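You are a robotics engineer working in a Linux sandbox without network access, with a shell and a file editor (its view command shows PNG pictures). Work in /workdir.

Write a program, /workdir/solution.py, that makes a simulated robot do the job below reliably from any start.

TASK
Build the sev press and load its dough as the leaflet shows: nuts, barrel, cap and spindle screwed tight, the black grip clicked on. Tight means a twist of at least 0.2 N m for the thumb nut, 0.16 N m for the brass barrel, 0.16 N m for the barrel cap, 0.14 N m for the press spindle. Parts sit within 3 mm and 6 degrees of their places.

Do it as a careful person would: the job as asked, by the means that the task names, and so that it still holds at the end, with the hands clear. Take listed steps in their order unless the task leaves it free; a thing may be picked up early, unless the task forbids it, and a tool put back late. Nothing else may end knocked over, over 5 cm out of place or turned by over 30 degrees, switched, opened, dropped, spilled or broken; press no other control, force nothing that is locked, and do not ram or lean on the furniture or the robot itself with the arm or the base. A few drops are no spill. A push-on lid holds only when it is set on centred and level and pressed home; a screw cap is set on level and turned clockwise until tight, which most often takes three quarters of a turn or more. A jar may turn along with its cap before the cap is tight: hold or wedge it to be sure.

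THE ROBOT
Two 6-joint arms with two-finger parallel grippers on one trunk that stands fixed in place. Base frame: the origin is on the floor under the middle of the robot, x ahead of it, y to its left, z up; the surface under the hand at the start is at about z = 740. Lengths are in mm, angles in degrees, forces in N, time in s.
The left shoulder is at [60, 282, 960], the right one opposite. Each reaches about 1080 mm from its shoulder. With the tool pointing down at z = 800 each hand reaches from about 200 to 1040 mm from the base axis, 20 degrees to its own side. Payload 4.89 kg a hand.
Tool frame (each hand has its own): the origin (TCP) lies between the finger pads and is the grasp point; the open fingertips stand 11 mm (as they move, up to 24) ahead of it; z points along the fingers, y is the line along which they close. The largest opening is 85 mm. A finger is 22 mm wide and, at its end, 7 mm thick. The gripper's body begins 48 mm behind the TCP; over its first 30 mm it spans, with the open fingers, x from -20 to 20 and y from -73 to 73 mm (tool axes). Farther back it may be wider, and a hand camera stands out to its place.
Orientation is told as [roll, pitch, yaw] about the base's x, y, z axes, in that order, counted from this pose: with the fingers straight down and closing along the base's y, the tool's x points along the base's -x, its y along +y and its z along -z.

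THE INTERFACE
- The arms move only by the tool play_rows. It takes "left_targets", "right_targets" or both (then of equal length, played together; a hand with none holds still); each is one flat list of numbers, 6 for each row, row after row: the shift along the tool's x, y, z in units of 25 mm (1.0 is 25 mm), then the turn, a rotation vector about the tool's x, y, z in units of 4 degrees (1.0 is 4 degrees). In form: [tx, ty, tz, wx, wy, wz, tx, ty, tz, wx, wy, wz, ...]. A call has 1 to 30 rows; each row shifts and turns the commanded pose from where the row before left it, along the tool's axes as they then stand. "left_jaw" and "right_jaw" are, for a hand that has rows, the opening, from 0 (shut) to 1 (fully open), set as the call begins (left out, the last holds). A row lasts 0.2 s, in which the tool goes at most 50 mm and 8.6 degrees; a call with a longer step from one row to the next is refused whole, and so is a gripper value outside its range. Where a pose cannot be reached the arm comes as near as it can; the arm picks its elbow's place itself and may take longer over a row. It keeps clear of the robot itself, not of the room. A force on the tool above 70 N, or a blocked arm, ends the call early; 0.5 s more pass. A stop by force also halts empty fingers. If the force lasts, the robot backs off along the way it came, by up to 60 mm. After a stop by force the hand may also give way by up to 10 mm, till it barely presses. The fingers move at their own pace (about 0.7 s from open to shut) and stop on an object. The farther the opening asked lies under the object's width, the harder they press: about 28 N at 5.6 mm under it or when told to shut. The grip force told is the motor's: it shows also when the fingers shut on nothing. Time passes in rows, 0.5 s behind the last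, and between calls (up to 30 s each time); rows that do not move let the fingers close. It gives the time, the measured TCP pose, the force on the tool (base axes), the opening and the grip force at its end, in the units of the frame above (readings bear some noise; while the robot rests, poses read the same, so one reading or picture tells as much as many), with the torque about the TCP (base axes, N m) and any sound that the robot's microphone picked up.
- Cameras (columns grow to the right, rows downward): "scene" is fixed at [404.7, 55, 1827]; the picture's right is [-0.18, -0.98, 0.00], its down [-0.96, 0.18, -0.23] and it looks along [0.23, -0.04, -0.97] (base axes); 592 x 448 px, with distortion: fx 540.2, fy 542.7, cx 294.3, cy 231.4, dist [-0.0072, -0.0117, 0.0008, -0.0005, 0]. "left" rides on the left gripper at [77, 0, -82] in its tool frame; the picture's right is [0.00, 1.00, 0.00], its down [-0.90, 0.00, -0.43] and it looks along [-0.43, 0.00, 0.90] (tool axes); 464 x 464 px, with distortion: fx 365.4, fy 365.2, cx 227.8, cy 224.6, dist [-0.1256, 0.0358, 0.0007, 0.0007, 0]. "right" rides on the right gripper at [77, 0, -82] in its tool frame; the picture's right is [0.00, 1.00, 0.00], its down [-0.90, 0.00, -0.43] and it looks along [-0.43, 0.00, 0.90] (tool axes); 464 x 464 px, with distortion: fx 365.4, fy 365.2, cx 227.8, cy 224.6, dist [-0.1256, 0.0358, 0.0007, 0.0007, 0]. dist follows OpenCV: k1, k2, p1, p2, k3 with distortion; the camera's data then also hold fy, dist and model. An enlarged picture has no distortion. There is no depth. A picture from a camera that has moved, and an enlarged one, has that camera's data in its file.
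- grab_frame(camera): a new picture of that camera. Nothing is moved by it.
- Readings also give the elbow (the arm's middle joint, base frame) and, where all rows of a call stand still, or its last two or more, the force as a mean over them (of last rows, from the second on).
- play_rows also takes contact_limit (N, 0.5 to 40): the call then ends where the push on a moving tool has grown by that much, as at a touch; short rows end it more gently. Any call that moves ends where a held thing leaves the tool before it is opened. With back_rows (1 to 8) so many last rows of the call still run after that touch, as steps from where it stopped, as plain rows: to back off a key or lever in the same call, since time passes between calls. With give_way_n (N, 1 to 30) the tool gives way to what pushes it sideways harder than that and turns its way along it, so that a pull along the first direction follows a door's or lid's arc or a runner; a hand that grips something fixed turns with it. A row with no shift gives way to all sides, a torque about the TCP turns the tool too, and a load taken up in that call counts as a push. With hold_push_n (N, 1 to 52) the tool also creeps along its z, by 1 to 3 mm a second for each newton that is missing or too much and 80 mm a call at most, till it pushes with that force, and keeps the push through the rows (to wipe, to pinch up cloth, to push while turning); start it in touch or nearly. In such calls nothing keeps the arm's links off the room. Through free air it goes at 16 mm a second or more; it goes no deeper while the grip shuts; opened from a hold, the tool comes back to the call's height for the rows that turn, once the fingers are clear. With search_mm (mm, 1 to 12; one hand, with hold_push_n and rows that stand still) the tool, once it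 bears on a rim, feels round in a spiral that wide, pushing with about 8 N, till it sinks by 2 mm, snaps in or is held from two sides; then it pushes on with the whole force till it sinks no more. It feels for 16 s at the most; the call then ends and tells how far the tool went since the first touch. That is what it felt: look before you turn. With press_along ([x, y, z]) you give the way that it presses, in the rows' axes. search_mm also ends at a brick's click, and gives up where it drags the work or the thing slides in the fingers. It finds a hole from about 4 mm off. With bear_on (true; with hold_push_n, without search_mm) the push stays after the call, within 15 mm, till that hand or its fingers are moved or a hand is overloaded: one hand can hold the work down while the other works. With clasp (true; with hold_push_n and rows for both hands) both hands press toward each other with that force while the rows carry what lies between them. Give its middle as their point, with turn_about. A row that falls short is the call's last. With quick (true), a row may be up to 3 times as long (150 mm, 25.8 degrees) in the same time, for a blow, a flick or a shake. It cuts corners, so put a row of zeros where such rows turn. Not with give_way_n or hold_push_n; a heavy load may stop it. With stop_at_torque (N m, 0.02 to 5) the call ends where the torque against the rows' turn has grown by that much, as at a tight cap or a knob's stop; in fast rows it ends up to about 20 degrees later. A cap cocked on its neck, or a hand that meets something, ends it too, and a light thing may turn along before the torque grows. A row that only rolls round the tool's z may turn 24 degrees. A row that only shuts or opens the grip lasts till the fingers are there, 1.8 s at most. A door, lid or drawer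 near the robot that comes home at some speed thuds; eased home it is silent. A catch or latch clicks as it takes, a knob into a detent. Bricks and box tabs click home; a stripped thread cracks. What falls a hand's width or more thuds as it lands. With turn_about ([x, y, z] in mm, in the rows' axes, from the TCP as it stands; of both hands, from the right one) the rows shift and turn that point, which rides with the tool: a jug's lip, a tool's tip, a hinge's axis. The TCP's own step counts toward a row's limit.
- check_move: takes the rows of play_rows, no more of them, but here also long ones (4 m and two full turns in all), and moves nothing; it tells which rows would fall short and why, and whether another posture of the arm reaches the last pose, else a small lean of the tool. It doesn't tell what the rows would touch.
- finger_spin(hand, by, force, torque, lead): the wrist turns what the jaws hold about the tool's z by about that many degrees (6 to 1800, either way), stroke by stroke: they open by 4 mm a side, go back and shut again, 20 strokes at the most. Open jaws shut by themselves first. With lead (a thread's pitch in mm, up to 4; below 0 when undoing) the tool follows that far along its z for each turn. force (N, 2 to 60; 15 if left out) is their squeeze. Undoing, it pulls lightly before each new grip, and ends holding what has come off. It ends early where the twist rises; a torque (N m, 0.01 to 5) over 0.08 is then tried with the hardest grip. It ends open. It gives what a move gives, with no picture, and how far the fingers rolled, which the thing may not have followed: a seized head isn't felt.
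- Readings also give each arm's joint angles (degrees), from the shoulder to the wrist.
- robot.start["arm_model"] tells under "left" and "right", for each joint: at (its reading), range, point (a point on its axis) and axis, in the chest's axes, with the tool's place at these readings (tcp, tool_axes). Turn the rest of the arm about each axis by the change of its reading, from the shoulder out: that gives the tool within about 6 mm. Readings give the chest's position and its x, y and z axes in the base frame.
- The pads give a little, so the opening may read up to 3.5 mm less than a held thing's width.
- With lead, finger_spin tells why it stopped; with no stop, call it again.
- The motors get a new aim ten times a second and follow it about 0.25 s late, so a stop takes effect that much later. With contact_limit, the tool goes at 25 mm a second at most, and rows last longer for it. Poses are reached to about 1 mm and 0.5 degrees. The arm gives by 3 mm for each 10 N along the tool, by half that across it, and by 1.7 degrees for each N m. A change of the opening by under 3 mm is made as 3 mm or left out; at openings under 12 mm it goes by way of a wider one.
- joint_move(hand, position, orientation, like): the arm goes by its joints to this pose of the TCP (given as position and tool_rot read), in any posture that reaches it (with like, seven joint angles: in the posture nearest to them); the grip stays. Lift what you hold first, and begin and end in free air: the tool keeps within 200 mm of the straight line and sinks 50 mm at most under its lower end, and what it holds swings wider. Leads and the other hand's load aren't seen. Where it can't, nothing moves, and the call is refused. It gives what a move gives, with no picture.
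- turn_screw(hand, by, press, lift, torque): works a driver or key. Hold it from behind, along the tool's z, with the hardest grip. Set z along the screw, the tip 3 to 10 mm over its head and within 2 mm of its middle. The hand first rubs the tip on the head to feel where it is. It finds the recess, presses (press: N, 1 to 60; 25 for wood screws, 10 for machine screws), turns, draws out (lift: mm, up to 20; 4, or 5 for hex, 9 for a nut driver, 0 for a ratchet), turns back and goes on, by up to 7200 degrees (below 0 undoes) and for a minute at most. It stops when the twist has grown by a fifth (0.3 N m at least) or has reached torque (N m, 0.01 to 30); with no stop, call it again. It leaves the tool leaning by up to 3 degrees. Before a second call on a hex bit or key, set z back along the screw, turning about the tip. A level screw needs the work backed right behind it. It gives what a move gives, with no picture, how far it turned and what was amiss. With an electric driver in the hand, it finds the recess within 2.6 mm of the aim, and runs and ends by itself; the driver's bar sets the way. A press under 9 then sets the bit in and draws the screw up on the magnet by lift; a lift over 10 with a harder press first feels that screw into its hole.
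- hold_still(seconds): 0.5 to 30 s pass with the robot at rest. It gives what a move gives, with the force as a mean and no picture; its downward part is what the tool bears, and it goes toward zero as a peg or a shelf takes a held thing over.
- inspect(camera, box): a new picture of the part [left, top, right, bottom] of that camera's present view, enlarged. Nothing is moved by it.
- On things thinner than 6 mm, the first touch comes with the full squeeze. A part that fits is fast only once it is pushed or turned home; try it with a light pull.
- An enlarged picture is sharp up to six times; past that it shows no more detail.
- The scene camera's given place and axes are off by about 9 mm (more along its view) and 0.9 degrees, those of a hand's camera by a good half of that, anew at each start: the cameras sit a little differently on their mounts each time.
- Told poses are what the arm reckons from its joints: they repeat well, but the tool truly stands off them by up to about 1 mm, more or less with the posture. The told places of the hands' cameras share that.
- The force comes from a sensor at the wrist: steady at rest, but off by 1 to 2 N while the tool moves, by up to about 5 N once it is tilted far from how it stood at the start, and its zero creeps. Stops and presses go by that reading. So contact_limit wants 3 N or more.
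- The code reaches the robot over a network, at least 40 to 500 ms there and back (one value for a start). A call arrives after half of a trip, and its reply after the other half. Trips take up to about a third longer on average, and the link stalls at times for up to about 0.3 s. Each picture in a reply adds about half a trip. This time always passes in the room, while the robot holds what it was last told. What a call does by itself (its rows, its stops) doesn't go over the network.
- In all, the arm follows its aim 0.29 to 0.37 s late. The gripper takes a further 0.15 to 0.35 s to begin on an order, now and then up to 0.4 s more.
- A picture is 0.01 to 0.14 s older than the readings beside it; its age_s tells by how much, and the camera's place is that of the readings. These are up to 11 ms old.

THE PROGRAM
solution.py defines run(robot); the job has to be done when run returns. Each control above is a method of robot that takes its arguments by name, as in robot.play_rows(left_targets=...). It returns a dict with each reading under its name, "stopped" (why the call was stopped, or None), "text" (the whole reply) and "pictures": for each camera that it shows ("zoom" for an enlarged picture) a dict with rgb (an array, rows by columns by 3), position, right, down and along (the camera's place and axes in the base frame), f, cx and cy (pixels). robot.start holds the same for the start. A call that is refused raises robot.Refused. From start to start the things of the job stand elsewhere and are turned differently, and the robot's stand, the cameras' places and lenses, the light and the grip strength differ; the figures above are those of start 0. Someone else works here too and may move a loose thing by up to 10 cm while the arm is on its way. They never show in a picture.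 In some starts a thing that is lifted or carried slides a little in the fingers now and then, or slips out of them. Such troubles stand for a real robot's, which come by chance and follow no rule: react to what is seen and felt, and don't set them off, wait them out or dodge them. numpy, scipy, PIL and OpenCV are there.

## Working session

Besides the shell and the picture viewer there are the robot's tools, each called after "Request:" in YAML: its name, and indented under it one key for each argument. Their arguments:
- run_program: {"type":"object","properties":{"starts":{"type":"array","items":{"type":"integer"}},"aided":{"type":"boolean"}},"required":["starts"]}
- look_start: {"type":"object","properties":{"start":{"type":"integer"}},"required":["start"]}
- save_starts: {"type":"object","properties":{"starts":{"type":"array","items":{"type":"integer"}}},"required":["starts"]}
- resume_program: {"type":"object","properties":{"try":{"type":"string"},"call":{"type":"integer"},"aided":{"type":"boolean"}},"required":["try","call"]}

Start 0 reads:
t: 0.0
left_position: [670.7, 286.4, 1022.1]
left_tool_rot: [0.0, 0.0, 0.0]
left_ft_force: [0.0, 0.0, 0.0]
left_ft_torque: [0.0, 0.0, 0.0]
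left_gripper_width: 85.2
left_gripper_force: 0.0
left_joint angles: [-0.1, 18.0, 0.0, 86.7, 104.8, 90.0, 0.0]
left_elbow: [192.1, 413.0, 1364.2]
right_position: [519.9, -209.2, 1081.0]
right_tool_rot: [0.1, -0.1, 0.1]
right_ft_force: [0.0, 0.0, 0.0]
right_ft_torque: [0.0, 0.0, 0.0]
right_gripper_width: 85.2
right_gripper_force: 0.1
right_joint angles: [9.2, 0.0, 0.0, 99.1, 99.2, 90.0, 9.1]
right_elbow: [59.1, -413.0, 1385.0]
chest position: [-0.0, 0.0, 959.9]
chest axes: [[1.0, 0.0, 0.0], [0.0, 1.0, 0.0], [0.0, 0.0, 1.0]]
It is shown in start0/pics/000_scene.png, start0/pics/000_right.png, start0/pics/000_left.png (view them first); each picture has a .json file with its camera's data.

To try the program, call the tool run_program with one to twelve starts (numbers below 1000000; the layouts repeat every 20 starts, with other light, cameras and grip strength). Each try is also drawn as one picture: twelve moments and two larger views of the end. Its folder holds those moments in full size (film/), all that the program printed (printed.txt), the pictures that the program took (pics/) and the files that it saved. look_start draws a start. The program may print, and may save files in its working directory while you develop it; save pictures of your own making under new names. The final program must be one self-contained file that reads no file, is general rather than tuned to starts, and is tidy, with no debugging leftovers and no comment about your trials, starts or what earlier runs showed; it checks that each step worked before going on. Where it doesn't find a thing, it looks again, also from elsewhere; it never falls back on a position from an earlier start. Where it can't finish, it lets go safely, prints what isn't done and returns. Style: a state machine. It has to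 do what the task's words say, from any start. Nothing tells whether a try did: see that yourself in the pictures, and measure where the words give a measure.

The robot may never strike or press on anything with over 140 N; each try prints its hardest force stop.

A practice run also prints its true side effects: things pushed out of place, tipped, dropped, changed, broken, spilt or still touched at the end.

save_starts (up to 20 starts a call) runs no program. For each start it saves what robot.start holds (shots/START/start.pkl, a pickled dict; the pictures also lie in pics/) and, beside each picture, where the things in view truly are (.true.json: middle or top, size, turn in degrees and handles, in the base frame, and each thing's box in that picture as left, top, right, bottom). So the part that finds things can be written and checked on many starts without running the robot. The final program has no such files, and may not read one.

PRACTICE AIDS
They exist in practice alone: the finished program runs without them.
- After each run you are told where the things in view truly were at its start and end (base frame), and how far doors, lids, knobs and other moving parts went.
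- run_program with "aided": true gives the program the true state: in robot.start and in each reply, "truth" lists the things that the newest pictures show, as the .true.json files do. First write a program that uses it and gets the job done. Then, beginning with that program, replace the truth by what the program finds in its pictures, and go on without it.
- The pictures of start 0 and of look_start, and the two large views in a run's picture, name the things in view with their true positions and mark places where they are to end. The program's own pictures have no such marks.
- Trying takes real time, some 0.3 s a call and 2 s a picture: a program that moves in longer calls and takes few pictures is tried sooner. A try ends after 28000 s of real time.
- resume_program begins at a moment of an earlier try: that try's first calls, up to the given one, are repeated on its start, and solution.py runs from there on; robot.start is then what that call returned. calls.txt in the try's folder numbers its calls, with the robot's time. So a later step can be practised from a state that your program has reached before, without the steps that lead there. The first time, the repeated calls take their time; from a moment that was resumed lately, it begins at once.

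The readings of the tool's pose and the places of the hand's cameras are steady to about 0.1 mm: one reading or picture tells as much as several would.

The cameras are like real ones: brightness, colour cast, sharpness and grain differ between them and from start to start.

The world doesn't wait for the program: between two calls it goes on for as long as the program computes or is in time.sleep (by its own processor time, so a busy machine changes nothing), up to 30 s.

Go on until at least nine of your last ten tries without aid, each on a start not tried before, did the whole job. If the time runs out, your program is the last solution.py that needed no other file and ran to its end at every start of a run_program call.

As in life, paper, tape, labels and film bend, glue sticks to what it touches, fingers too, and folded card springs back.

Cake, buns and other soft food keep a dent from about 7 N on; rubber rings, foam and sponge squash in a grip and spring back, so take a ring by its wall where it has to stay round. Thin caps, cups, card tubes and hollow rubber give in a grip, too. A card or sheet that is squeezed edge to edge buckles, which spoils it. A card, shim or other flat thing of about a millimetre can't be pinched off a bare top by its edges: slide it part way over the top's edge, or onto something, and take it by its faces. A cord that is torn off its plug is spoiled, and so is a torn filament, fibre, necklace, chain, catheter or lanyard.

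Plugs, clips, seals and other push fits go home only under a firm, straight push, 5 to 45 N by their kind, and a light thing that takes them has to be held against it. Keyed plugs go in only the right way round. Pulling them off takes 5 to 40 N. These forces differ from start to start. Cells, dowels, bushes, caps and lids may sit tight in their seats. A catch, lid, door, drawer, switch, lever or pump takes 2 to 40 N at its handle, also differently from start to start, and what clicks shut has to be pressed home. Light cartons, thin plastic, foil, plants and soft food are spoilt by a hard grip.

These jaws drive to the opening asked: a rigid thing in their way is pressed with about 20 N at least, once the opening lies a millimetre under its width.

```bash
cd /workdir && ls -laR . | head -50 && cat start0/pics/*.json; nproc; free -g; python3 -V
```

```text
.:
total 16
drwxr-xr-x  4 agent agent 4096 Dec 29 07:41 .
drwxr-xr-x 22 root  root  4096 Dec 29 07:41 ..
drwxr-xr-x  2 agent agent 4096 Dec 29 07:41 pics
drwxr-xr-x  3 agent agent 4096 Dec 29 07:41 start0

./pics:
total 8
drwxr-xr-x 2 agent agent 4096 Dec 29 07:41 .
drwxr-xr-x 4 agent agent 4096 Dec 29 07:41 ..

./start0:
total 12
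drwxr-xr-x 3 agent agent 4096 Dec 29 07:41 .
drwxr-xr-x 4 agent agent 4096 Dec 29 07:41 ..
drwxr-xr-x 2 agent agent 4096 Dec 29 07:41 pics

./start0/pics:
total 1012
drwxr-xr-x 2 agent agent   4096 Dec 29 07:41 .
drwxr-xr-x 3 agent agent   4096 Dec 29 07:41 ..
-rw-r--r-- 1 agent agent    271 Jan  1  1970 000_left.json
-rw-r--r-- 1 agent agent 294930 Jan  1  1970 000_left.png
-rw-r--r-- 1 agent agent    271 Jan  1  1970 000_right.json
-rw-r--r-- 1 agent agent 315734 Jan  1  1970 000_right.png
-rw-r--r-- 1 agent agent    276 Jan  1  1970 000_scene.json
-rw-r--r-- 1 agent agent 393957 Jan  1  1970 000_scene.png
{"position": [593.7, 286.9, 1102.6], "right": [-0.0017, 1.0, 0.0001], "down": [0.9034, 0.0014, 0.4289], "along": [0.4289, 0.0008, -0.9034], "f": 365.4, "cx": 227.8, "cy": 224.6, "fy": 365.2, "dist": [-0.1256, 0.0358, 0.0007, 0.0007, 0], "model": "radial", "age_s": 0.024}{"position": [443.0, -208.7, 1163.0], "right": [-0.0031, 1.0, 0.001], "down": [0.9027, 0.0023, 0.4303], "along": [0.4303, 0.0023, -0.9027], "f": 365.4, "cx": 227.8, "cy": 224.6, "fy": 365.2, "dist": [-0.1256, 0.0358, 0.0007, 0.0007, 0], "model": "radial", "age_s": 0.022}{"position": [404.7, 55.0, 1827.0], "right": [-0.1809, -0.9835, 0.0], "down": [-0.9563, 0.1759, -0.2334], "along": [0.2295, -0.0422, -0.9724], "f": 540.2, "cx": 294.3, "cy": 231.4, "fy": 542.7, "dist": [-0.0072, -0.0117, 0.0008, -0.0005, 0], "model": "radial", "age_s": 0.057}2
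               total        used        free      shared  buff/cache   available
Mem:               3           0           3           0           0           3
Swap:              0           0           0
Python 3.13.15
```

View /workdir/start0/pics/000_scene.png

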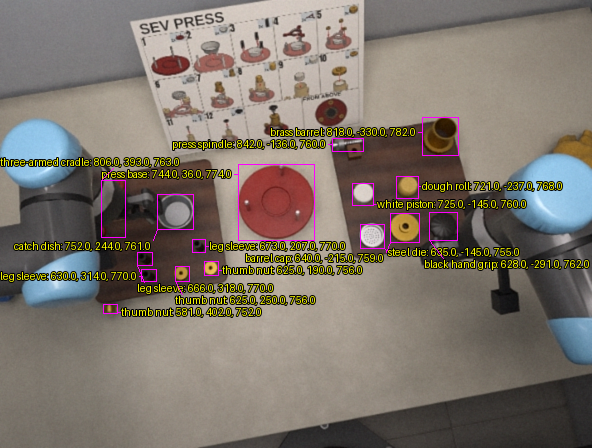

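View /workdir/start0/pics/000_right.png

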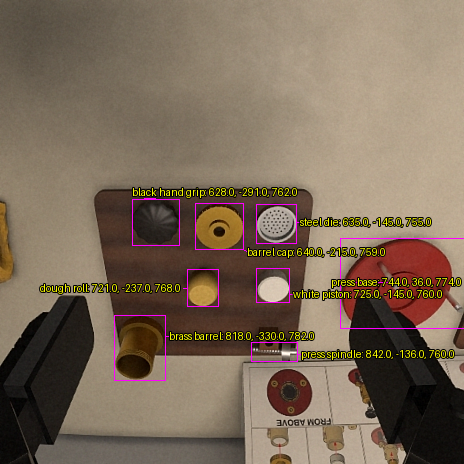

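View /workdir/start0/pics/000_left.png

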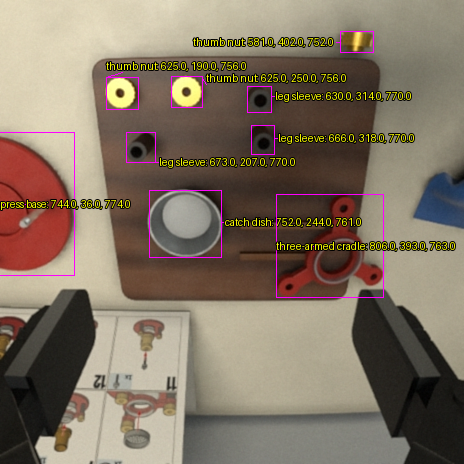

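Request:
save_starts:
  starts: [0,1,2,3,4,5,6,7,8,9,10,11,12,13,14,15,16,17,18,19]

```text
shots/0: start.pkl, pics/000_scene.true.json, pics/000_right.true.json, pics/000_left.true.json
shots/1: start.pkl, pics/000_scene.true.json, pics/000_right.true.json, pics/000_left.true.json
shots/2: start.pkl, pics/000_scene.true.json, pics/000_right.true.json, pics/000_left.true.json
shots/3: start.pkl, pics/000_scene.true.json, pics/000_right.true.json, pics/000_left.true.json
shots/4: start.pkl, pics/000_scene.true.json, pics/000_right.true.json, pics/000_left.true.json
shots/5: start.pkl, pics/000_scene.true.json, pics/000_right.true.json, pics/000_left.true.json
shots/6: start.pkl, pics/000_scene.true.json, pics/000_right.true.json, pics/000_left.true.json
shots/7: start.pkl, pics/000_scene.true.json, pics/000_right.true.json, pics/000_left.true.json
shots/8: start.pkl, pics/000_scene.true.json, pics/000_right.true.json, pics/000_left.true.json
shots/9: start.pkl, pics/000_scene.true.json, pics/000_right.true.json, pics/000_left.true.json
shots/10: start.pkl, pics/000_scene.true.json, pics/000_right.true.json, pics/000_left.true.json
shots/11: start.pkl, pics/000_scene.true.json, pics/000_right.true.json, pics/000_left.true.json
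shots/12: start.pkl, pics/000_scene.true.json, pics/000_right.true.json, pics/000_left.true.json
shots/13: start.pkl, pics/000_scene.true.json, pics/000_right.true.json, pics/000_left.true.json
shots/14: start.pkl, pics/000_scene.true.json, pics/000_right.true.json, pics/000_left.true.json
shots/15: start.pkl, pics/000_scene.true.json, pics/000_right.true.json, pics/000_left.true.json
shots/16: start.pkl, pics/000_scene.true.json, pics/000_right.true.json, pics/000_left.true.json
shots/17: start.pkl, pics/000_scene.true.json, pics/000_right.true.json, pics/000_left.true.json
shots/18: start.pkl, pics/000_scene.true.json, pics/000_right.true.json, pics/000_left.true.json
shots/19: start.pkl, pics/000_scene.true.json, pics/000_right.true.json, pics/000_left.true.json
```

Request:
look_start:
  start: 1

```text
t: 0.0
left_position: [605.6, 318.6, 1019.6]
left_tool_rot: [0.0, 0.0, 0.0]
left_ft_force: [0.0, 0.0, 0.0]
left_ft_torque: [0.0, 0.0, 0.0]
left_gripper_width: 85.3
left_gripper_force: 0.1
left_joint angles: [-3.5, 8.8, 0.0, 98.8, 107.6, 90.0, -3.5]
left_elbow: [125.1, 416.9, 1380.1]
right_position: [611.6, -190.7, 1090.3]
right_tool_rot: [0.0, 0.0, 0.0]
right_ft_force: [0.0, 0.0, 0.0]
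right_ft_torque: [0.0, 0.0, 0.0]
right_gripper_width: 85.3
right_gripper_force: 0.1
right_joint angles: [9.6, 12.6, 0.0, 83.6, 96.2, 90.0, 9.6]
right_elbow: [149.9, -398.0, 1374.9]
chest position: [-0.2, -0.0, 959.9]
chest axes: [[1.0, 0.0, 0.0], [0.0, 1.0, 0.0], [0.0, 0.0, 1.0]]
pictures: runs/002_start1/pics/000_scene.png, runs/002_start1/pics/000_right.png, runs/002_start1/pics/000_left.png
```

```bash
cd /workdir && ls shots/0 shots/0/pics runs/*; cat shots/0/pics/*.true.json; python3 -c "
import pickle
d=pickle.load(open('shots/0/start.pkl','rb'))
for k,v in d.items():
    if k!='pictures': print(k, repr(v))
print({k:{kk:(vv if kk!='rgb' else vv.shape) for kk,vv in v.items()} for k,v in d['pictures'].items()})
"; pip list 2>/dev/null
```

```text
runs/002_start1:
pics

shots/0:
pics
start.pkl

shots/0/pics:
000_left.json
000_left.png
000_left.true.json
000_right.json
000_right.png
000_right.true.json
000_scene.json
000_scene.png
000_scene.true.json
{"time_s": 0.0, "things": [{"name": "press base", "centre": [744.0, 36.0, 774.0], "size": [160.0, 160.0, 68.0], "yaw": -112.0, "tilt": 0, "foot_top_z": [740.0, 808.0], "box": [-21, 132, 74, 275]}, {"name": "catch dish", "centre": [752.0, 244.0, 761.0], "size": [74.0, 74.0, 24.0], "yaw": 102.0, "tilt": 0, "foot_top_z": [749.0, 773.0], "box": [149, 190, 221, 257]}, {"name": "leg sleeve", "centre": [673.0, 207.0, 770.0], "size": [18.0, 18.0, 42.0], "yaw": -170.0, "tilt": 0, "foot_top_z": [749.0, 791.0], "box": [126, 132, 155, 162]}, {"name": "leg sleeve", "centre": [630.0, 314.0, 770.0], "size": [18.0, 18.0, 42.0], "yaw": 122.0, "tilt": 0, "foot_top_z": [749.0, 791.0], "box": [247, 86, 271, 112]}, {"name": "leg sleeve", "centre": [666.0, 318.0, 770.0], "size": [18.0, 18.0, 42.0], "yaw": 6.0, "tilt": 0, "foot_top_z": [749.0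, 791.0], "box": [251, 125, 274, 154]}, {"name": "three-armed cradle", "centre": [806.0, 393.0, 763.0], "size": [129.0, 115.0, 14.0], "yaw": -150.0, "tilt": 10, "foot_top_z": [741.0, 784.0], "box": [276, 194, 383, 297]}, {"name": "steel die", "centre": [635.0, -145.0, 755.0], "size": [49.0, 49.0, 12.0], "yaw": -90.0, "tilt": 0, "foot_top_z": [749.0, 761.0]}, {"name": "dough roll", "centre": [721.0, -237.0, 768.0], "size": [39.0, 39.0, 38.0], "yaw": 71.0, "tilt": 0, "foot_top_z": [749.0, 787.0]}, {"name": "white piston", "centre": [725.0, -145.0, 760.0], "size": [41.0, 41.0, 22.0], "yaw": -90.0, "tilt": 0, "foot_top_z": [749.0, 771.0]}, {"name": "thumb nut", "centre": [625.0, 190.0, 756.0], "size": [26.0, 26.0, 15.0], "yaw": -90.0, "tilt": 0, "foot_top_z": [749.0, 764.0], "box": [106, 77, 138, 109]}, {"name": "thumb nut", "centre": [625.0, 250.0, 756.0], "size": [26.0, 26.0, 15.0], "yaw": -90.0, "tilt": 0, "foot_top_z": [749.0, 764.0], "box": [171, 76, 202, 107]}, {"name": "thumb nut", "centre": [581.0, 402.0, 752.0], "size": [26.0, 26.0, 15.0], "yaw": 87.0, "tilt": 90, "foot_top_z": [735.0, 769.0], "box": [340, 31, 373, 52]}, {"name": "brass barrel", "centre": [818.0, -330.0, 782.0], "size": [64.0, 64.0, 66.0], "yaw": -13.0, "tilt": 0, "foot_top_z": [749.0, 814.0]}, {"name": "barrel cap", "centre": [640.0, -215.0, 759.0], "size": [58.0, 58.0, 20.0], "yaw": -172.0, "tilt": 0, "foot_top_z": [749.0, 769.0]}, {"name": "press spindle", "centre": [842.0, -136.0, 760.0], "size": [26.0, 26.0, 68.0], "yaw": -86.0, "tilt": 79, "foot_top_z": [741.0, 779.0]}, {"name": "black hand grip", "centre": [628.0, -291.0, 762.0], "size": [56.0, 56.0, 26.0], "yaw": 83.0, "tilt": 0, "foot_top_z": [749.0, 775.0]}]}{"time_s": 0.0, "things": [{"name": "press base", "centre": [744.0, 36.0, 774.0],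 "size": [160.0, 160.0, 68.0], "yaw": -112.0, "tilt": 0, "foot_top_z": [740.0, 808.0], "box": [340, 238, 464, 328]}, {"name": "catch dish", "centre": [752.0, 244.0, 761.0], "size": [74.0, 74.0, 24.0], "yaw": 102.0, "tilt": 0, "foot_top_z": [749.0, 773.0]}, {"name": "leg sleeve", "centre": [673.0, 207.0, 770.0], "size": [18.0, 18.0, 42.0], "yaw": -170.0, "tilt": 0, "foot_top_z": [749.0, 791.0]}, {"name": "leg sleeve", "centre": [630.0, 314.0, 770.0], "size": [18.0, 18.0, 42.0], "yaw": 122.0, "tilt": 0, "foot_top_z": [749.0, 791.0]}, {"name": "leg sleeve", "centre": [666.0, 318.0, 770.0], "size": [18.0, 18.0, 42.0], "yaw": 6.0, "tilt": 0, "foot_top_z": [749.0, 791.0]}, {"name": "three-armed cradle", "centre": [806.0, 393.0, 763.0], "size": [129.0, 115.0, 14.0], "yaw": -150.0, "tilt": 10, "foot_top_z": [741.0, 784.0]}, {"name": "steel die", "centre": [635.0, -145.0, 755.0], "size": [49.0, 49.0, 12.0], "yaw": -90.0, "tilt": 0, "foot_top_z": [749.0, 761.0], "box": [256, 204, 296, 243]}, {"name": "dough roll", "centre": [721.0, -237.0, 768.0], "size": [39.0, 39.0, 38.0], "yaw": 71.0, "tilt": 0, "foot_top_z": [749.0, 787.0], "box": [187, 269, 218, 306]}, {"name": "white piston", "centre": [725.0, -145.0, 760.0], "size": [41.0, 41.0, 22.0], "yaw": -90.0, "tilt": 0, "foot_top_z": [749.0, 771.0], "box": [256, 268, 289, 302]}, {"name": "thumb nut", "centre": [625.0, 190.0, 756.0], "size": [26.0, 26.0, 15.0], "yaw": -90.0, "tilt": 0, "foot_top_z": [749.0, 764.0]}, {"name": "thumb nut", "centre": [625.0, 250.0, 756.0], "size": [26.0, 26.0, 15.0], "yaw": -90.0, "tilt": 0, "foot_top_z": [749.0, 764.0]}, {"name": "thumb nut", "centre": [581.0, 402.0, 752.0], "size": [26.0, 26.0, 15.0], "yaw": 87.0, "tilt": 90, "foot_top_z": [735.0, 769.0]}, {"name": "brass barrel", "centre": [818.0, -330.0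, 782.0], "size": [64.0, 64.0, 66.0], "yaw": -13.0, "tilt": 0, "foot_top_z": [749.0, 814.0], "box": [114, 315, 165, 380]}, {"name": "barrel cap", "centre": [640.0, -215.0, 759.0], "size": [58.0, 58.0, 20.0], "yaw": -172.0, "tilt": 0, "foot_top_z": [749.0, 769.0], "box": [195, 203, 243, 249]}, {"name": "press spindle", "centre": [842.0, -136.0, 760.0], "size": [26.0, 26.0, 68.0], "yaw": -86.0, "tilt": 79, "foot_top_z": [741.0, 779.0], "box": [251, 342, 297, 361]}, {"name": "black hand grip", "centre": [628.0, -291.0, 762.0], "size": [56.0, 56.0, 26.0], "yaw": 83.0, "tilt": 0, "foot_top_z": [749.0, 775.0], "box": [132, 199, 179, 245]}]}{"time_s": 0.0, "things": [{"name": "press base", "centre": [744.0, 36.0, 774.0], "size": [160.0, 160.0, 68.0], "yaw": -112.0, "tilt": 0, "foot_top_z": [740.0, 808.0], "box": [238, 164, 314, 240]}, {"name": "catch dish", "centre": [752.0, 244.0, 761.0], "size": [74.0, 74.0, 24.0], "yaw": 102.0, "tilt": 0, "foot_top_z": [749.0, 773.0], "box": [157, 194, 193, 229]}, {"name": "leg sleeve", "centre": [673.0, 207.0, 770.0], "size": [18.0, 18.0, 42.0], "yaw": -170.0, "tilt": 0, "foot_top_z": [749.0, 791.0], "box": [192, 239, 205, 252]}, {"name": "leg sleeve", "centre": [630.0, 314.0, 770.0], "size": [18.0, 18.0, 42.0], "yaw": 122.0, "tilt": 0, "foot_top_z": [749.0, 791.0], "box": [141, 269, 156, 281]}, {"name": "leg sleeve", "centre": [666.0, 318.0, 770.0], "size": [18.0, 18.0, 42.0], "yaw": 6.0, "tilt": 0, "foot_top_z": [749.0, 791.0], "box": [137, 252, 152, 265]}, {"name": "three-armed cradle", "centre": [806.0, 393.0, 763.0], "size": [129.0, 115.0, 14.0], "yaw": -150.0, "tilt": 10, "foot_top_z": [741.0, 784.0], "box": [101, 180, 125, 237]}, {"name": "steel die", "centre": [635.0, -145.0, 755.0], "size": [49.0, 49.0, 12.0], "yaw": -90.0, "tilt":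 0, "foot_top_z": [749.0, 761.0], "box": [360, 224, 384, 248]}, {"name": "dough roll", "centre": [721.0, -237.0, 768.0], "size": [39.0, 39.0, 38.0], "yaw": 71.0, "tilt": 0, "foot_top_z": [749.0, 787.0], "box": [396, 176, 418, 198]}, {"name": "white piston", "centre": [725.0, -145.0, 760.0], "size": [41.0, 41.0, 22.0], "yaw": -90.0, "tilt": 0, "foot_top_z": [749.0, 771.0], "box": [352, 183, 373, 205]}, {"name": "thumb nut", "centre": [625.0, 190.0, 756.0], "size": [26.0, 26.0, 15.0], "yaw": -90.0, "tilt": 0, "foot_top_z": [749.0, 764.0], "box": [204, 261, 218, 275]}, {"name": "thumb nut", "centre": [625.0, 250.0, 756.0], "size": [26.0, 26.0, 15.0], "yaw": -90.0, "tilt": 0, "foot_top_z": [749.0, 764.0], "box": [175, 266, 189, 281]}, {"name": "thumb nut", "centre": [581.0, 402.0, 752.0], "size": [26.0, 26.0, 15.0], "yaw": 87.0, "tilt": 90, "foot_top_z": [735.0, 769.0], "box": [103, 304, 117, 313]}, {"name": "brass barrel", "centre": [818.0, -330.0, 782.0], "size": [64.0, 64.0, 66.0], "yaw": -13.0, "tilt": 0, "foot_top_z": [749.0, 814.0], "box": [422, 117, 458, 155]}, {"name": "barrel cap", "centre": [640.0, -215.0, 759.0], "size": [58.0, 58.0, 20.0], "yaw": -172.0, "tilt": 0, "foot_top_z": [749.0, 769.0], "box": [390, 213, 419, 242]}, {"name": "press spindle", "centre": [842.0, -136.0, 760.0], "size": [26.0, 26.0, 68.0], "yaw": -86.0, "tilt": 79, "foot_top_z": [741.0, 779.0], "box": [332, 138, 363, 151]}, {"name": "black hand grip", "centre": [628.0, -291.0, 762.0], "size": [56.0, 56.0, 26.0], "yaw": 83.0, "tilt": 0, "foot_top_z": [749.0, 775.0], "box": [429, 212, 457, 240]}]}stopped None
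text 't: 0.0\nleft_position: [670.7, 286.4, 1022.1]\nleft_tool_rot: [0.0, 0.0, 0.0]\nleft_ft_force: [0.0, 0.0, 0.0]\nleft_ft_torque: [0.0, 0.0, 0.0]\nleft_gripper_width: 85.2\nleft_gripper_force: 0.0\nleft_joint angles: [-0.1, 18.0, 0.0, 86.7, 104.8, 90.0, 0.0]\nleft_elbow: [192.1, 413.0, 1364.2]\nright_position: [519.9, -209.2, 1081.0]\nright_tool_rot: [0.1, -0.1, 0.1]\nright_ft_force: [0.0, 0.0, 0.0]\nright_ft_torque: [0.0, 0.0, 0.0]\nright_gripper_width: 85.2\nright_gripper_force: 0.1\nright_joint angles: [9.2, 0.0, 0.0, 99.1, 99.2, 90.0, 9.1]\nright_elbow: [59.1, -413.0, 1385.0]\nchest position: [-0.0, 0.0, 959.9]\nchest axes: [[1.0, 0.0, 0.0], [0.0, 1.0, 0.0], [0.0, 0.0, 1.0]]'
t 0.0
left_position [670.7, 286.4, 1022.1]
left_tool_rot [0.0, 0.0, 0.0]
left_ft_force [0.0, 0.0, 0.0]
left_ft_torque [0.0, 0.0, 0.0]
left_gripper_width 85.2
left_gripper_force 0.0
left_joint angles [-0.1, 18.0, 0.0, 86.7, 104.8, 90.0, 0.0]
left_elbow [192.1, 413.0, 1364.2]
right_position [519.9, -209.2, 1081.0]
right_tool_rot [0.1, -0.1, 0.1]
right_ft_force [0.0, 0.0, 0.0]
right_ft_torque [0.0, 0.0, 0.0]
right_gripper_width 85.2
right_gripper_force 0.1
right_joint angles [9.2, 0.0, 0.0, 99.1, 99.2, 90.0, 9.1]
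right_elbow [59.1, -413.0, 1385.0]
chest position [-0.0, 0.0, 959.9]
chest axes [[1.0, 0.0, 0.0], [0.0, 1.0, 0.0], [0.0, 0.0, 1.0]]
arm_model {'left': {'at': [-0.05, 18.04, 0.0, 86.73, 104.78, 90.0, -0.02], 'range': [[-170.0, 170.0], [-95.0, 112.0], [0.0, 0.0], [2.0, 164.0], [-66.0, 273.0], [-170.0, 170.0], [-175.0, 175.0]], 'point': [[60.0, 420.0, 0.0], [60.1, 282.0, 0.0], [60.1, 282.0, 0.0], [191.7, 413.1, 404.1], [570.7, 413.4, 304.1], [570.8, 286.4, 304.1], [670.8, 286.5, 204.1]], 'axis': [[0.0, 0.0, -1.0], [-0.0009, 1.0, 0.0], [0.0, 0.0, 0.0], [-0.0009, 1.0, 0.0], [0.0009, -1.0, 0.0], [1.0, 0.0009, 0.0], [0.0, 0.0, 1.0]], 'slides': [False, False, False, False, False, False, False], 'tcp': [670.8, 286.5, 62.1], 'tool_axes': [[-1.0, -0.0005, 0.0], [-0.0005, 1.0, 0.0], [0.0, 0.0, -1.0]]}, 'right': {'at': [9.23, 0.02, 0.0, 99.11, 99.25, 89.96, 9.1], 'range': [[-170.0, 170.0], [-95.0, 112.0], [0.0, 0.0], [2.0, 164.0], [-66.0, 273.0], [-170.0, 170.0], [-175.0, 175.0]], 'point': [[60.0, -420.0, 0.0], [37.9, -283.8, 0.0], [37.9, -283.8, 0.0], [59.1, -413.1, 425.0], [441.1, -351.0, 362.8], [420.7, -225.6, 362.8], [519.6, -209.5, 262.9]], 'axis': [[0.0, 0.0, 1.0], [-0.1604, 0.987, 0.0], [0.0, 0.0, 0.0], [-0.1604, 0.987, 0.0], [0.1604, -0.987, 0.0], [-0.987, -0.1604, -0.0019], [0.0018, 0.0009, -1.0]], 'slides': [False, False, False, False, False, False, False], 'tcp': [519.8, -209.3, 120.9], 'tool_axes': [[-1.0, -0.0022, -0.0018], [-0.0022, 1.0, 0.0009], [0.0018, 0.0009, -1.0]]}}
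{'scene': {'position': array([ 404.7,   55. , 1827. ]), 'right': array([-0.1809, -0.9835,  0.    ]), 'down': array([-0.9563,  0.1759, -0.2334]), 'along': array([ 0.2295, -0.0422, -0.9724]), 'f': 540.2, 'cx': 294.3, 'cy': 231.4, 'fy': 542.7, 'dist': array([-0.0072, -0.0117,  0.0008, -0.0005,  0.    ]), 'model': 'radial', 'age_s': 0.057, 'rgb': (448, 592, 3)}, 'right': {'position': array([ 443. , -208.7, 1163. ]), 'right': array([-0.0031,  1.    ,  0.001 ]), 'down': array([0.9027, 0.0023, 0.4303]), 'along': array([ 0.4303,  0.0023, -0.9027]), 'f': 365.4, 'cx': 227.8, 'cy': 224.6, 'fy': 365.2, 'dist': array([-0.1256,  0.0358,  0.0007,  0.0007,  0.    ]), 'model': 'radial', 'age_s': 0.022, 'rgb': (464, 464, 3)}, 'left': {'position': array([ 593.7,  286.9, 1102.6]), 'right': array([-1.7e-03,  1.0e+00,  1.0e-04]), 'down': array([0.9034, 0.0014, 0.4289]), 'along': array([ 4.289e-01,  8.000e-04, -9.034e-01]), 'f': 365.4, 'cx': 227.8, 'cy': 224.6, 'fy': 365.2, 'dist': array([-0.1256,  0.0358,  0.0007,  0.0007,  0.    ]), 'model': 'radial', 'age_s': 0.024, 'rgb': (464, 464, 3)}}
```

View /workdir/runs/002_start1/pics/000_scene.png

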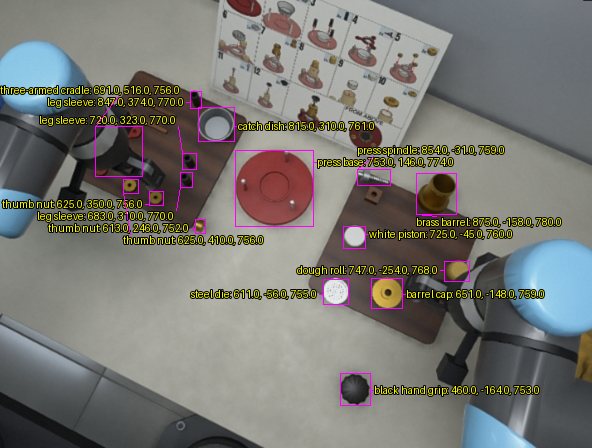

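```bash
cd /workdir && cat > survey.py <<'E'
import json,pickle,numpy as np
from PIL import Image
for s in range(20):
    T={}
    for c in ['scene','left','right']:
        for t in json.load(open(f'shots/{s}/pics/000_{c}.true.json'))['things']:
            T[(t['name'],tuple(t['centre']))]=t
    d=pickle.load(open(f'shots/{s}/start.pkl','rb'))
    print('==',s,d['left_position'],d['right_position'],d['pictures']['scene']['position'])
    for k,t in T.items(): print('  ',t['name'],t['centre'],t['size'],t['yaw'],t['tilt'],t['foot_top_z'],{k:v for k,v in t.items() if k not in('name','centre','size','yaw','tilt','foot_top_z','box')} or '')
E
python3 survey.py > survey.txt; grep -c . survey.txt; for n in "press base" "catch dish" cradle "steel die" dough piston ; do grep "$n" survey.txt | awk '{print NR-1, $0}'; done
mkdir -p v; python3 - <<'E'
import pickle,numpy as np
from PIL import Image
for g in range(5):
    ims=[pickle.load(open(f'/workdir/shots/{s}/start.pkl','rb'))['pictures']['scene']['rgb'] for s in range(g*4,g*4+4)]
    im=np.vstack([np.hstack(ims[:2]),np.hstack(ims[2:])])
    Image.fromarray(im).resize((im.shape[1]*3//2,im.shape[0]*3//2),Image.LANCZOS).save(f'/workdir/v/sc{g}.png')
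E
```

```text
340
0    press base [744.0, 36.0, 774.0] [160.0, 160.0, 68.0] -112.0 0 [740.0, 808.0] 
1    press base [753.0, 146.0, 774.0] [160.0, 160.0, 68.0] -88.0 0 [740.0, 808.0] 
2    press base [638.0, 153.0, 774.0] [160.0, 160.0, 68.0] -87.0 0 [740.0, 808.0] 
3    press base [688.0, 155.0, 774.0] [160.0, 160.0, 68.0] -4.0 0 [740.0, 808.0] 
4    press base [639.0, 84.0, 774.0] [160.0, 160.0, 68.0] -104.0 0 [740.0, 808.0] 
5    press base [706.0, 94.0, 774.0] [160.0, 160.0, 68.0] -100.0 0 [740.0, 808.0] 
6    press base [739.0, 143.0, 774.0] [160.0, 160.0, 68.0] -18.0 0 [740.0, 808.0] 
7    press base [633.0, 91.0, 774.0] [160.0, 160.0, 68.0] -98.0 0 [740.0, 808.0] 
8    press base [667.0, 21.0, 774.0] [160.0, 160.0, 68.0] -102.0 0 [740.0, 808.0] 
9    press base [718.0, 82.0, 774.0] [160.0, 160.0, 68.0] -93.0 0 [740.0, 808.0] 
10    press base [750.0, 98.0, 774.0] [160.0, 160.0, 68.0] -87.0 0 [740.0, 808.0] 
11    press base [707.0, 81.0, 774.0] [160.0, 160.0, 68.0] 45.0 0 [740.0, 808.0] 
12    press base [616.0, 105.0, 774.0] [160.0, 160.0, 68.0] -96.0 0 [740.0, 808.0] 
13    press base [675.0, 2.0, 774.0] [160.0, 160.0, 68.0] -94.0 0 [740.0, 808.0] 
14    press base [619.0, 5.0, 774.0] [160.0, 160.0, 68.0] -94.0 0 [740.0, 808.0] 
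15    press base [708.0, 114.0, 774.0] [160.0, 160.0, 68.0] -91.0 0 [740.0, 808.0] 
16    press base [703.0, 129.0, 774.0] [160.0, 160.0, 68.0] 90.0 0 [740.0, 808.0] 
17    press base [704.0, 32.0, 774.0] [160.0, 160.0, 68.0] 165.0 0 [740.0, 808.0] 
18    press base [657.0, 94.0, 774.0] [160.0, 160.0, 68.0] -82.0 0 [740.0, 808.0] 
19    press base [738.0, -40.0, 774.0] [160.0, 160.0, 68.0] -80.0 0 [740.0, 808.0] 
0    catch dish [752.0, 244.0, 761.0] [74.0, 74.0, 24.0] 102.0 0 [749.0, 773.0] 
1    catch dish [815.0, 310.0, 761.0] [74.0, 74.0, 24.0] -90.0 0 [749.0, 773.0] 
2    catch dish [692.0, 313.0, 761.0] [74.0, 74.0, 24.0] 34.0 0 [749.0, 773.0] 
3    catch dish [736.0, 317.0, 761.0] [74.0, 74.0, 24.0] 144.0 0 [749.0, 773.0] 
4    catch dish [715.0, 260.0, 761.0] [74.0, 74.0, 24.0] -90.0 0 [749.0, 773.0] 
5    catch dish [765.0, 260.0, 761.0] [74.0, 74.0, 24.0] -90.0 0 [749.0, 773.0] 
6    catch dish [815.0, 310.0, 761.0] [74.0, 74.0, 24.0] -90.0 0 [749.0, 773.0] 
7    catch dish [674.0, 295.0, 761.0] [74.0, 74.0, 24.0] -153.0 0 [749.0, 773.0] 
8    catch dish [765.0, 224.0, 761.0] [74.0, 74.0, 24.0] -86.0 0 [749.0, 773.0] 
9    catch dish [765.0, 260.0, 761.0] [74.0, 74.0, 24.0] -90.0 0 [749.0, 773.0] 
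10    catch dish [815.0, 260.0, 761.0] [74.0, 74.0, 24.0] -90.0 0 [749.0, 773.0] 
11    catch dish [815.0, 260.0, 761.0] [74.0, 74.0, 24.0] -90.0 0 [749.0, 773.0] 
12    catch dish [715.0, 260.0, 761.0] [74.0, 74.0, 24.0] -90.0 0 [749.0, 773.0] 
13    catch dish [765.0, 210.0, 761.0] [74.0, 74.0, 24.0] -90.0 0 [749.0, 773.0] 
14    catch dish [715.0, 160.0, 761.0] [74.0, 74.0, 24.0] -90.0 0 [749.0, 773.0] 
15    catch dish [765.0, 260.0, 761.0] [74.0, 74.0, 24.0] -90.0 0 [749.0, 773.0] 
16    catch dish [654.0, 494.0, 761.0] [74.0, 74.0, 24.0] -97.0 0 [749.0, 773.0] 
17    catch dish [765.0, 210.0, 761.0] [74.0, 74.0, 24.0] -90.0 0 [749.0, 773.0] 
18    catch dish [716.0, 262.0, 761.0] [74.0, 74.0, 24.0] -90.0 0 [749.0, 773.0] 
19    catch dish [815.0, 160.0, 761.0] [74.0, 74.0, 24.0] -90.0 0 [749.0, 773.0] 
0    three-armed cradle [806.0, 393.0, 763.0] [129.0, 115.0, 14.0] -150.0 10 [741.0, 784.0] 
1    three-armed cradle [691.0, 516.0, 756.0] [129.0, 115.0, 14.0] -12.0 0 [749.0, 763.0] 
2    three-armed cradle [722.0, 470.0, 760.0] [129.0, 115.0, 14.0] -114.0 9 [740.0, 780.0] 
3    three-armed cradle [772.0, 473.0, 762.0] [129.0, 115.0, 14.0] 114.0 7 [745.0, 779.0] 
4    three-armed cradle [696.0, 422.0, 764.0] [129.0, 115.0, 14.0] -6.0 0 [757.0, 771.0] 
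5    three-armed cradle [758.0, 433.0, 763.0] [129.0, 115.0, 14.0] -139.0 8 [744.0, 781.0] 
6    three-armed cradle [795.0, 445.0, 764.0] [129.0, 115.0, 14.0] -90.0 0 [757.0, 771.0] 
7    three-armed cradle [682.0, 445.0, 761.0] [129.0, 115.0, 14.0] 21.0 11 [737.0, 785.0] 
8    three-armed cradle [759.0, 401.0, 762.0] [129.0, 115.0, 14.0] -148.0 8 [744.0, 779.0] 
9    three-armed cradle [765.0, 392.0, 764.0] [129.0, 115.0, 14.0] -116.0 0 [757.0, 771.0] 
10    three-armed cradle [824.0, 412.0, 761.0] [129.0, 115.0, 14.0] -128.0 7 [744.0, 779.0] 
11    three-armed cradle [819.0, 449.0, 762.0] [129.0, 115.0, 14.0] 62.0 7 [744.0, 780.0] 
12    three-armed cradle [722.0, 445.0, 762.0] [129.0, 115.0, 14.0] 1.0 7 [746.0, 777.0] 
13    three-armed cradle [753.0, 364.0, 763.0] [129.0, 115.0, 14.0] -136.0 7 [748.0, 779.0] 
14    three-armed cradle [727.0, 337.0, 761.0] [129.0, 115.0, 14.0] 82.0 7 [746.0, 776.0] 
15    three-armed cradle [794.0, 415.0, 759.0] [129.0, 115.0, 14.0] 18.0 7 [742.0, 776.0] 
16    three-armed cradle [780.0, 399.0, 764.0] [129.0, 115.0, 14.0] 1.0 8 [749.0, 779.0] 
17    three-armed cradle [788.0, 393.0, 760.0] [129.0, 115.0, 14.0] -124.0 8 [742.0, 778.0] 
18    three-armed cradle [670.0, 433.0, 763.0] [129.0, 115.0, 14.0] -84.0 5 [748.0, 778.0] 
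19    three-armed cradle [823.0, 350.0, 762.0] [129.0, 115.0, 14.0] -173.0 11 [742.0, 782.0] 
0    steel die [635.0, -145.0, 755.0] [49.0, 49.0, 12.0] -90.0 0 [749.0, 761.0] 
1    steel die [611.0, -56.0, 755.0] [49.0, 49.0, 12.0] -47.0 0 [749.0, 761.0] 
2    steel die [490.0, -24.0, 753.0] [49.0, 49.0, 12.0] -50.0 20 [736.0, 771.0] 
3    steel die [540.0, -27.0, 754.0] [49.0, 49.0, 12.0] 51.0 20 [736.0, 771.0] 
4    steel die [535.0, -95.0, 755.0] [49.0, 49.0, 12.0] -90.0 0 [749.0, 761.0] 
5    steel die [585.0, -95.0, 755.0] [49.0, 49.0, 12.0] -90.0 0 [749.0, 761.0] 
6    steel die [635.0, -45.0, 755.0] [49.0, 49.0, 12.0] -90.0 0 [749.0, 761.0] 
7    steel die [535.0, -95.0, 755.0] [49.0, 49.0, 12.0] -90.0 0 [749.0, 761.0] 
8    steel die [602.0, -138.0, 755.0] [49.0, 49.0, 12.0] -100.0 0 [749.0, 761.0] 
9    steel die [603.0, -74.0, 755.0] [49.0, 49.0, 12.0] 96.0 0 [749.0, 761.0] 
10    steel die [604.0, -97.0, 755.0] [49.0, 49.0, 12.0] -38.0 0 [749.0, 761.0] 
11    steel die [618.0, -88.0, 755.0] [49.0, 49.0, 12.0] -16.0 0 [749.0, 761.0] 
12    steel die [489.0, -107.0, 753.0] [49.0, 49.0, 12.0] 141.0 19 [736.0, 770.0] 
13    steel die [585.0, -145.0, 755.0] [49.0, 49.0, 12.0] -90.0 0 [749.0, 761.0] 
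14    steel die [488.0, -173.0, 753.0] [49.0, 49.0, 12.0] -17.0 18 [738.0, 768.0] 
15    steel die [548.0, -88.0, 755.0] [49.0, 49.0, 12.0] -1.0 0 [749.0, 761.0] 
16    steel die [635.0, -45.0, 755.0] [49.0, 49.0, 12.0] -90.0 0 [749.0, 761.0] 
17    steel die [604.0, -150.0, 755.0] [49.0, 49.0, 12.0] 153.0 0 [749.0, 761.0] 
18    steel die [492.0, -104.0, 754.0] [49.0, 49.0, 12.0] -32.0 22 [736.0, 772.0] 
19    steel die [658.0, -207.0, 755.0] [49.0, 49.0, 12.0] 111.0 0 [749.0, 761.0] 
0    dough roll [721.0, -237.0, 768.0] [39.0, 39.0, 38.0] 71.0 0 [749.0, 787.0] 
1    dough roll [747.0, -254.0, 768.0] [39.0, 39.0, 38.0] 178.0 0 [749.0, 787.0] 
2    dough roll [609.0, -247.0, 768.0] [39.0, 39.0, 38.0] 87.0 0 [749.0, 787.0] 
3    dough roll [761.0, -155.0, 768.0] [39.0, 39.0, 38.0] -171.0 0 [749.0, 787.0] 
4    dough roll [639.0, -262.0, 768.0] [39.0, 39.0, 38.0] -40.0 0 [749.0, 787.0] 
5    dough roll [782.0, -286.0, 768.0] [39.0, 39.0, 38.0] 146.0 0 [749.0, 787.0] 
6    dough roll [775.0, -256.0, 768.0] [39.0, 39.0, 38.0] 59.0 0 [749.0, 787.0] 
7    dough roll [644.0, -167.0, 768.0] [39.0, 39.0, 38.0] -106.0 0 [749.0, 787.0] 
8    dough roll [659.0, -222.0, 768.0] [39.0, 39.0, 38.0] -157.0 0 [749.0, 787.0] 
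9    dough roll [651.0, -290.0, 768.0] [39.0, 39.0, 38.0] 158.0 0 [749.0, 787.0] 
10    dough roll [909.0, -182.0, 759.0] [39.0, 39.0, 38.0] -88.0 90 [732.0, 786.0] 
11    dough roll [711.0, -192.0, 768.0] [39.0, 39.0, 38.0] 74.0 0 [749.0, 787.0] 
12    dough roll [549.0, -296.0, 768.0] [39.0, 39.0, 38.0] -26.0 0 [749.0, 787.0] 
13    dough roll [744.0, -348.0, 768.0] [39.0, 39.0, 38.0] 124.0 0 [749.0, 787.0] 
14    dough roll [643.0, -313.0, 768.0] [39.0, 39.0, 38.0] -111.0 0 [749.0, 787.0] 
15    dough roll [752.0, -204.0, 768.0] [39.0, 39.0, 38.0] -110.0 0 [749.0, 787.0] 
16    dough roll [717.0, -255.0, 768.0] [39.0, 39.0, 38.0] -173.0 0 [749.0, 787.0] 
17    dough roll [761.0, -355.0, 768.0] [39.0, 39.0, 38.0] 86.0 0 [749.0, 787.0] 
18    dough roll [590.0, -272.0, 768.0] [39.0, 39.0, 38.0] 134.0 0 [749.0, 787.0] 
19    dough roll [807.0, -371.0, 768.0] [39.0, 39.0, 38.0] 46.0 0 [749.0, 787.0] 
0    white piston [725.0, -145.0, 760.0] [41.0, 41.0, 22.0] -90.0 0 [749.0, 771.0] 
1    white piston [725.0, -45.0, 760.0] [41.0, 41.0, 22.0] -90.0 0 [749.0, 771.0] 
2    white piston [606.0, -44.0, 760.0] [41.0, 41.0, 22.0] 139.0 0 [749.0, 771.0] 
3    white piston [624.0, -25.0, 760.0] [41.0, 41.0, 22.0] -10.0 0 [749.0, 771.0] 
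4    white piston [604.0, -91.0, 760.0] [41.0, 41.0, 22.0] -29.0 0 [749.0, 771.0] 
5    white piston [675.0, -95.0, 760.0] [41.0, 41.0, 22.0] -90.0 0 [749.0, 771.0] 
6    white piston [725.0, -45.0, 760.0] [41.0, 41.0, 22.0] -90.0 0 [749.0, 771.0] 
7    white piston [625.0, -95.0, 760.0] [41.0, 41.0, 22.0] -90.0 0 [749.0, 771.0] 
8    white piston [675.0, -145.0, 760.0] [41.0, 41.0, 22.0] -90.0 0 [749.0, 771.0] 
9    white piston [716.0, -95.0, 760.0] [41.0, 41.0, 22.0] -179.0 0 [749.0, 771.0] 
10    white piston [803.0, -37.0, 756.0] [41.0, 41.0, 22.0] 17.0 19 [738.0, 775.0] 
11    white piston [739.0, -98.0, 760.0] [41.0, 41.0, 22.0] -72.0 0 [749.0, 771.0] 
12    white piston [625.0, -95.0, 760.0] [41.0, 41.0, 22.0] -90.0 0 [749.0, 771.0] 
13    white piston [675.0, -145.0, 760.0] [41.0, 41.0, 22.0] -90.0 0 [749.0, 771.0] 
14    white piston [550.0, -428.0, 758.0] [41.0, 41.0, 22.0] 84.0 24 [738.0, 777.0] 
15    white piston [675.0, -95.0, 760.0] [41.0, 41.0, 22.0] -90.0 0 [749.0, 771.0] 
16    white piston [725.0, -45.0, 760.0] [41.0, 41.0, 22.0] -90.0 0 [749.0, 771.0] 
17    white piston [675.0, -145.0, 760.0] [41.0, 41.0, 22.0] -90.0 0 [749.0, 771.0] 
18    white piston [658.0, -95.0, 760.0] [41.0, 41.0, 22.0] 55.0 0 [749.0, 771.0] 
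19    white piston [725.0, -195.0, 760.0] [41.0, 41.0, 22.0] -90.0 0 [749.0, 771.0] 
```

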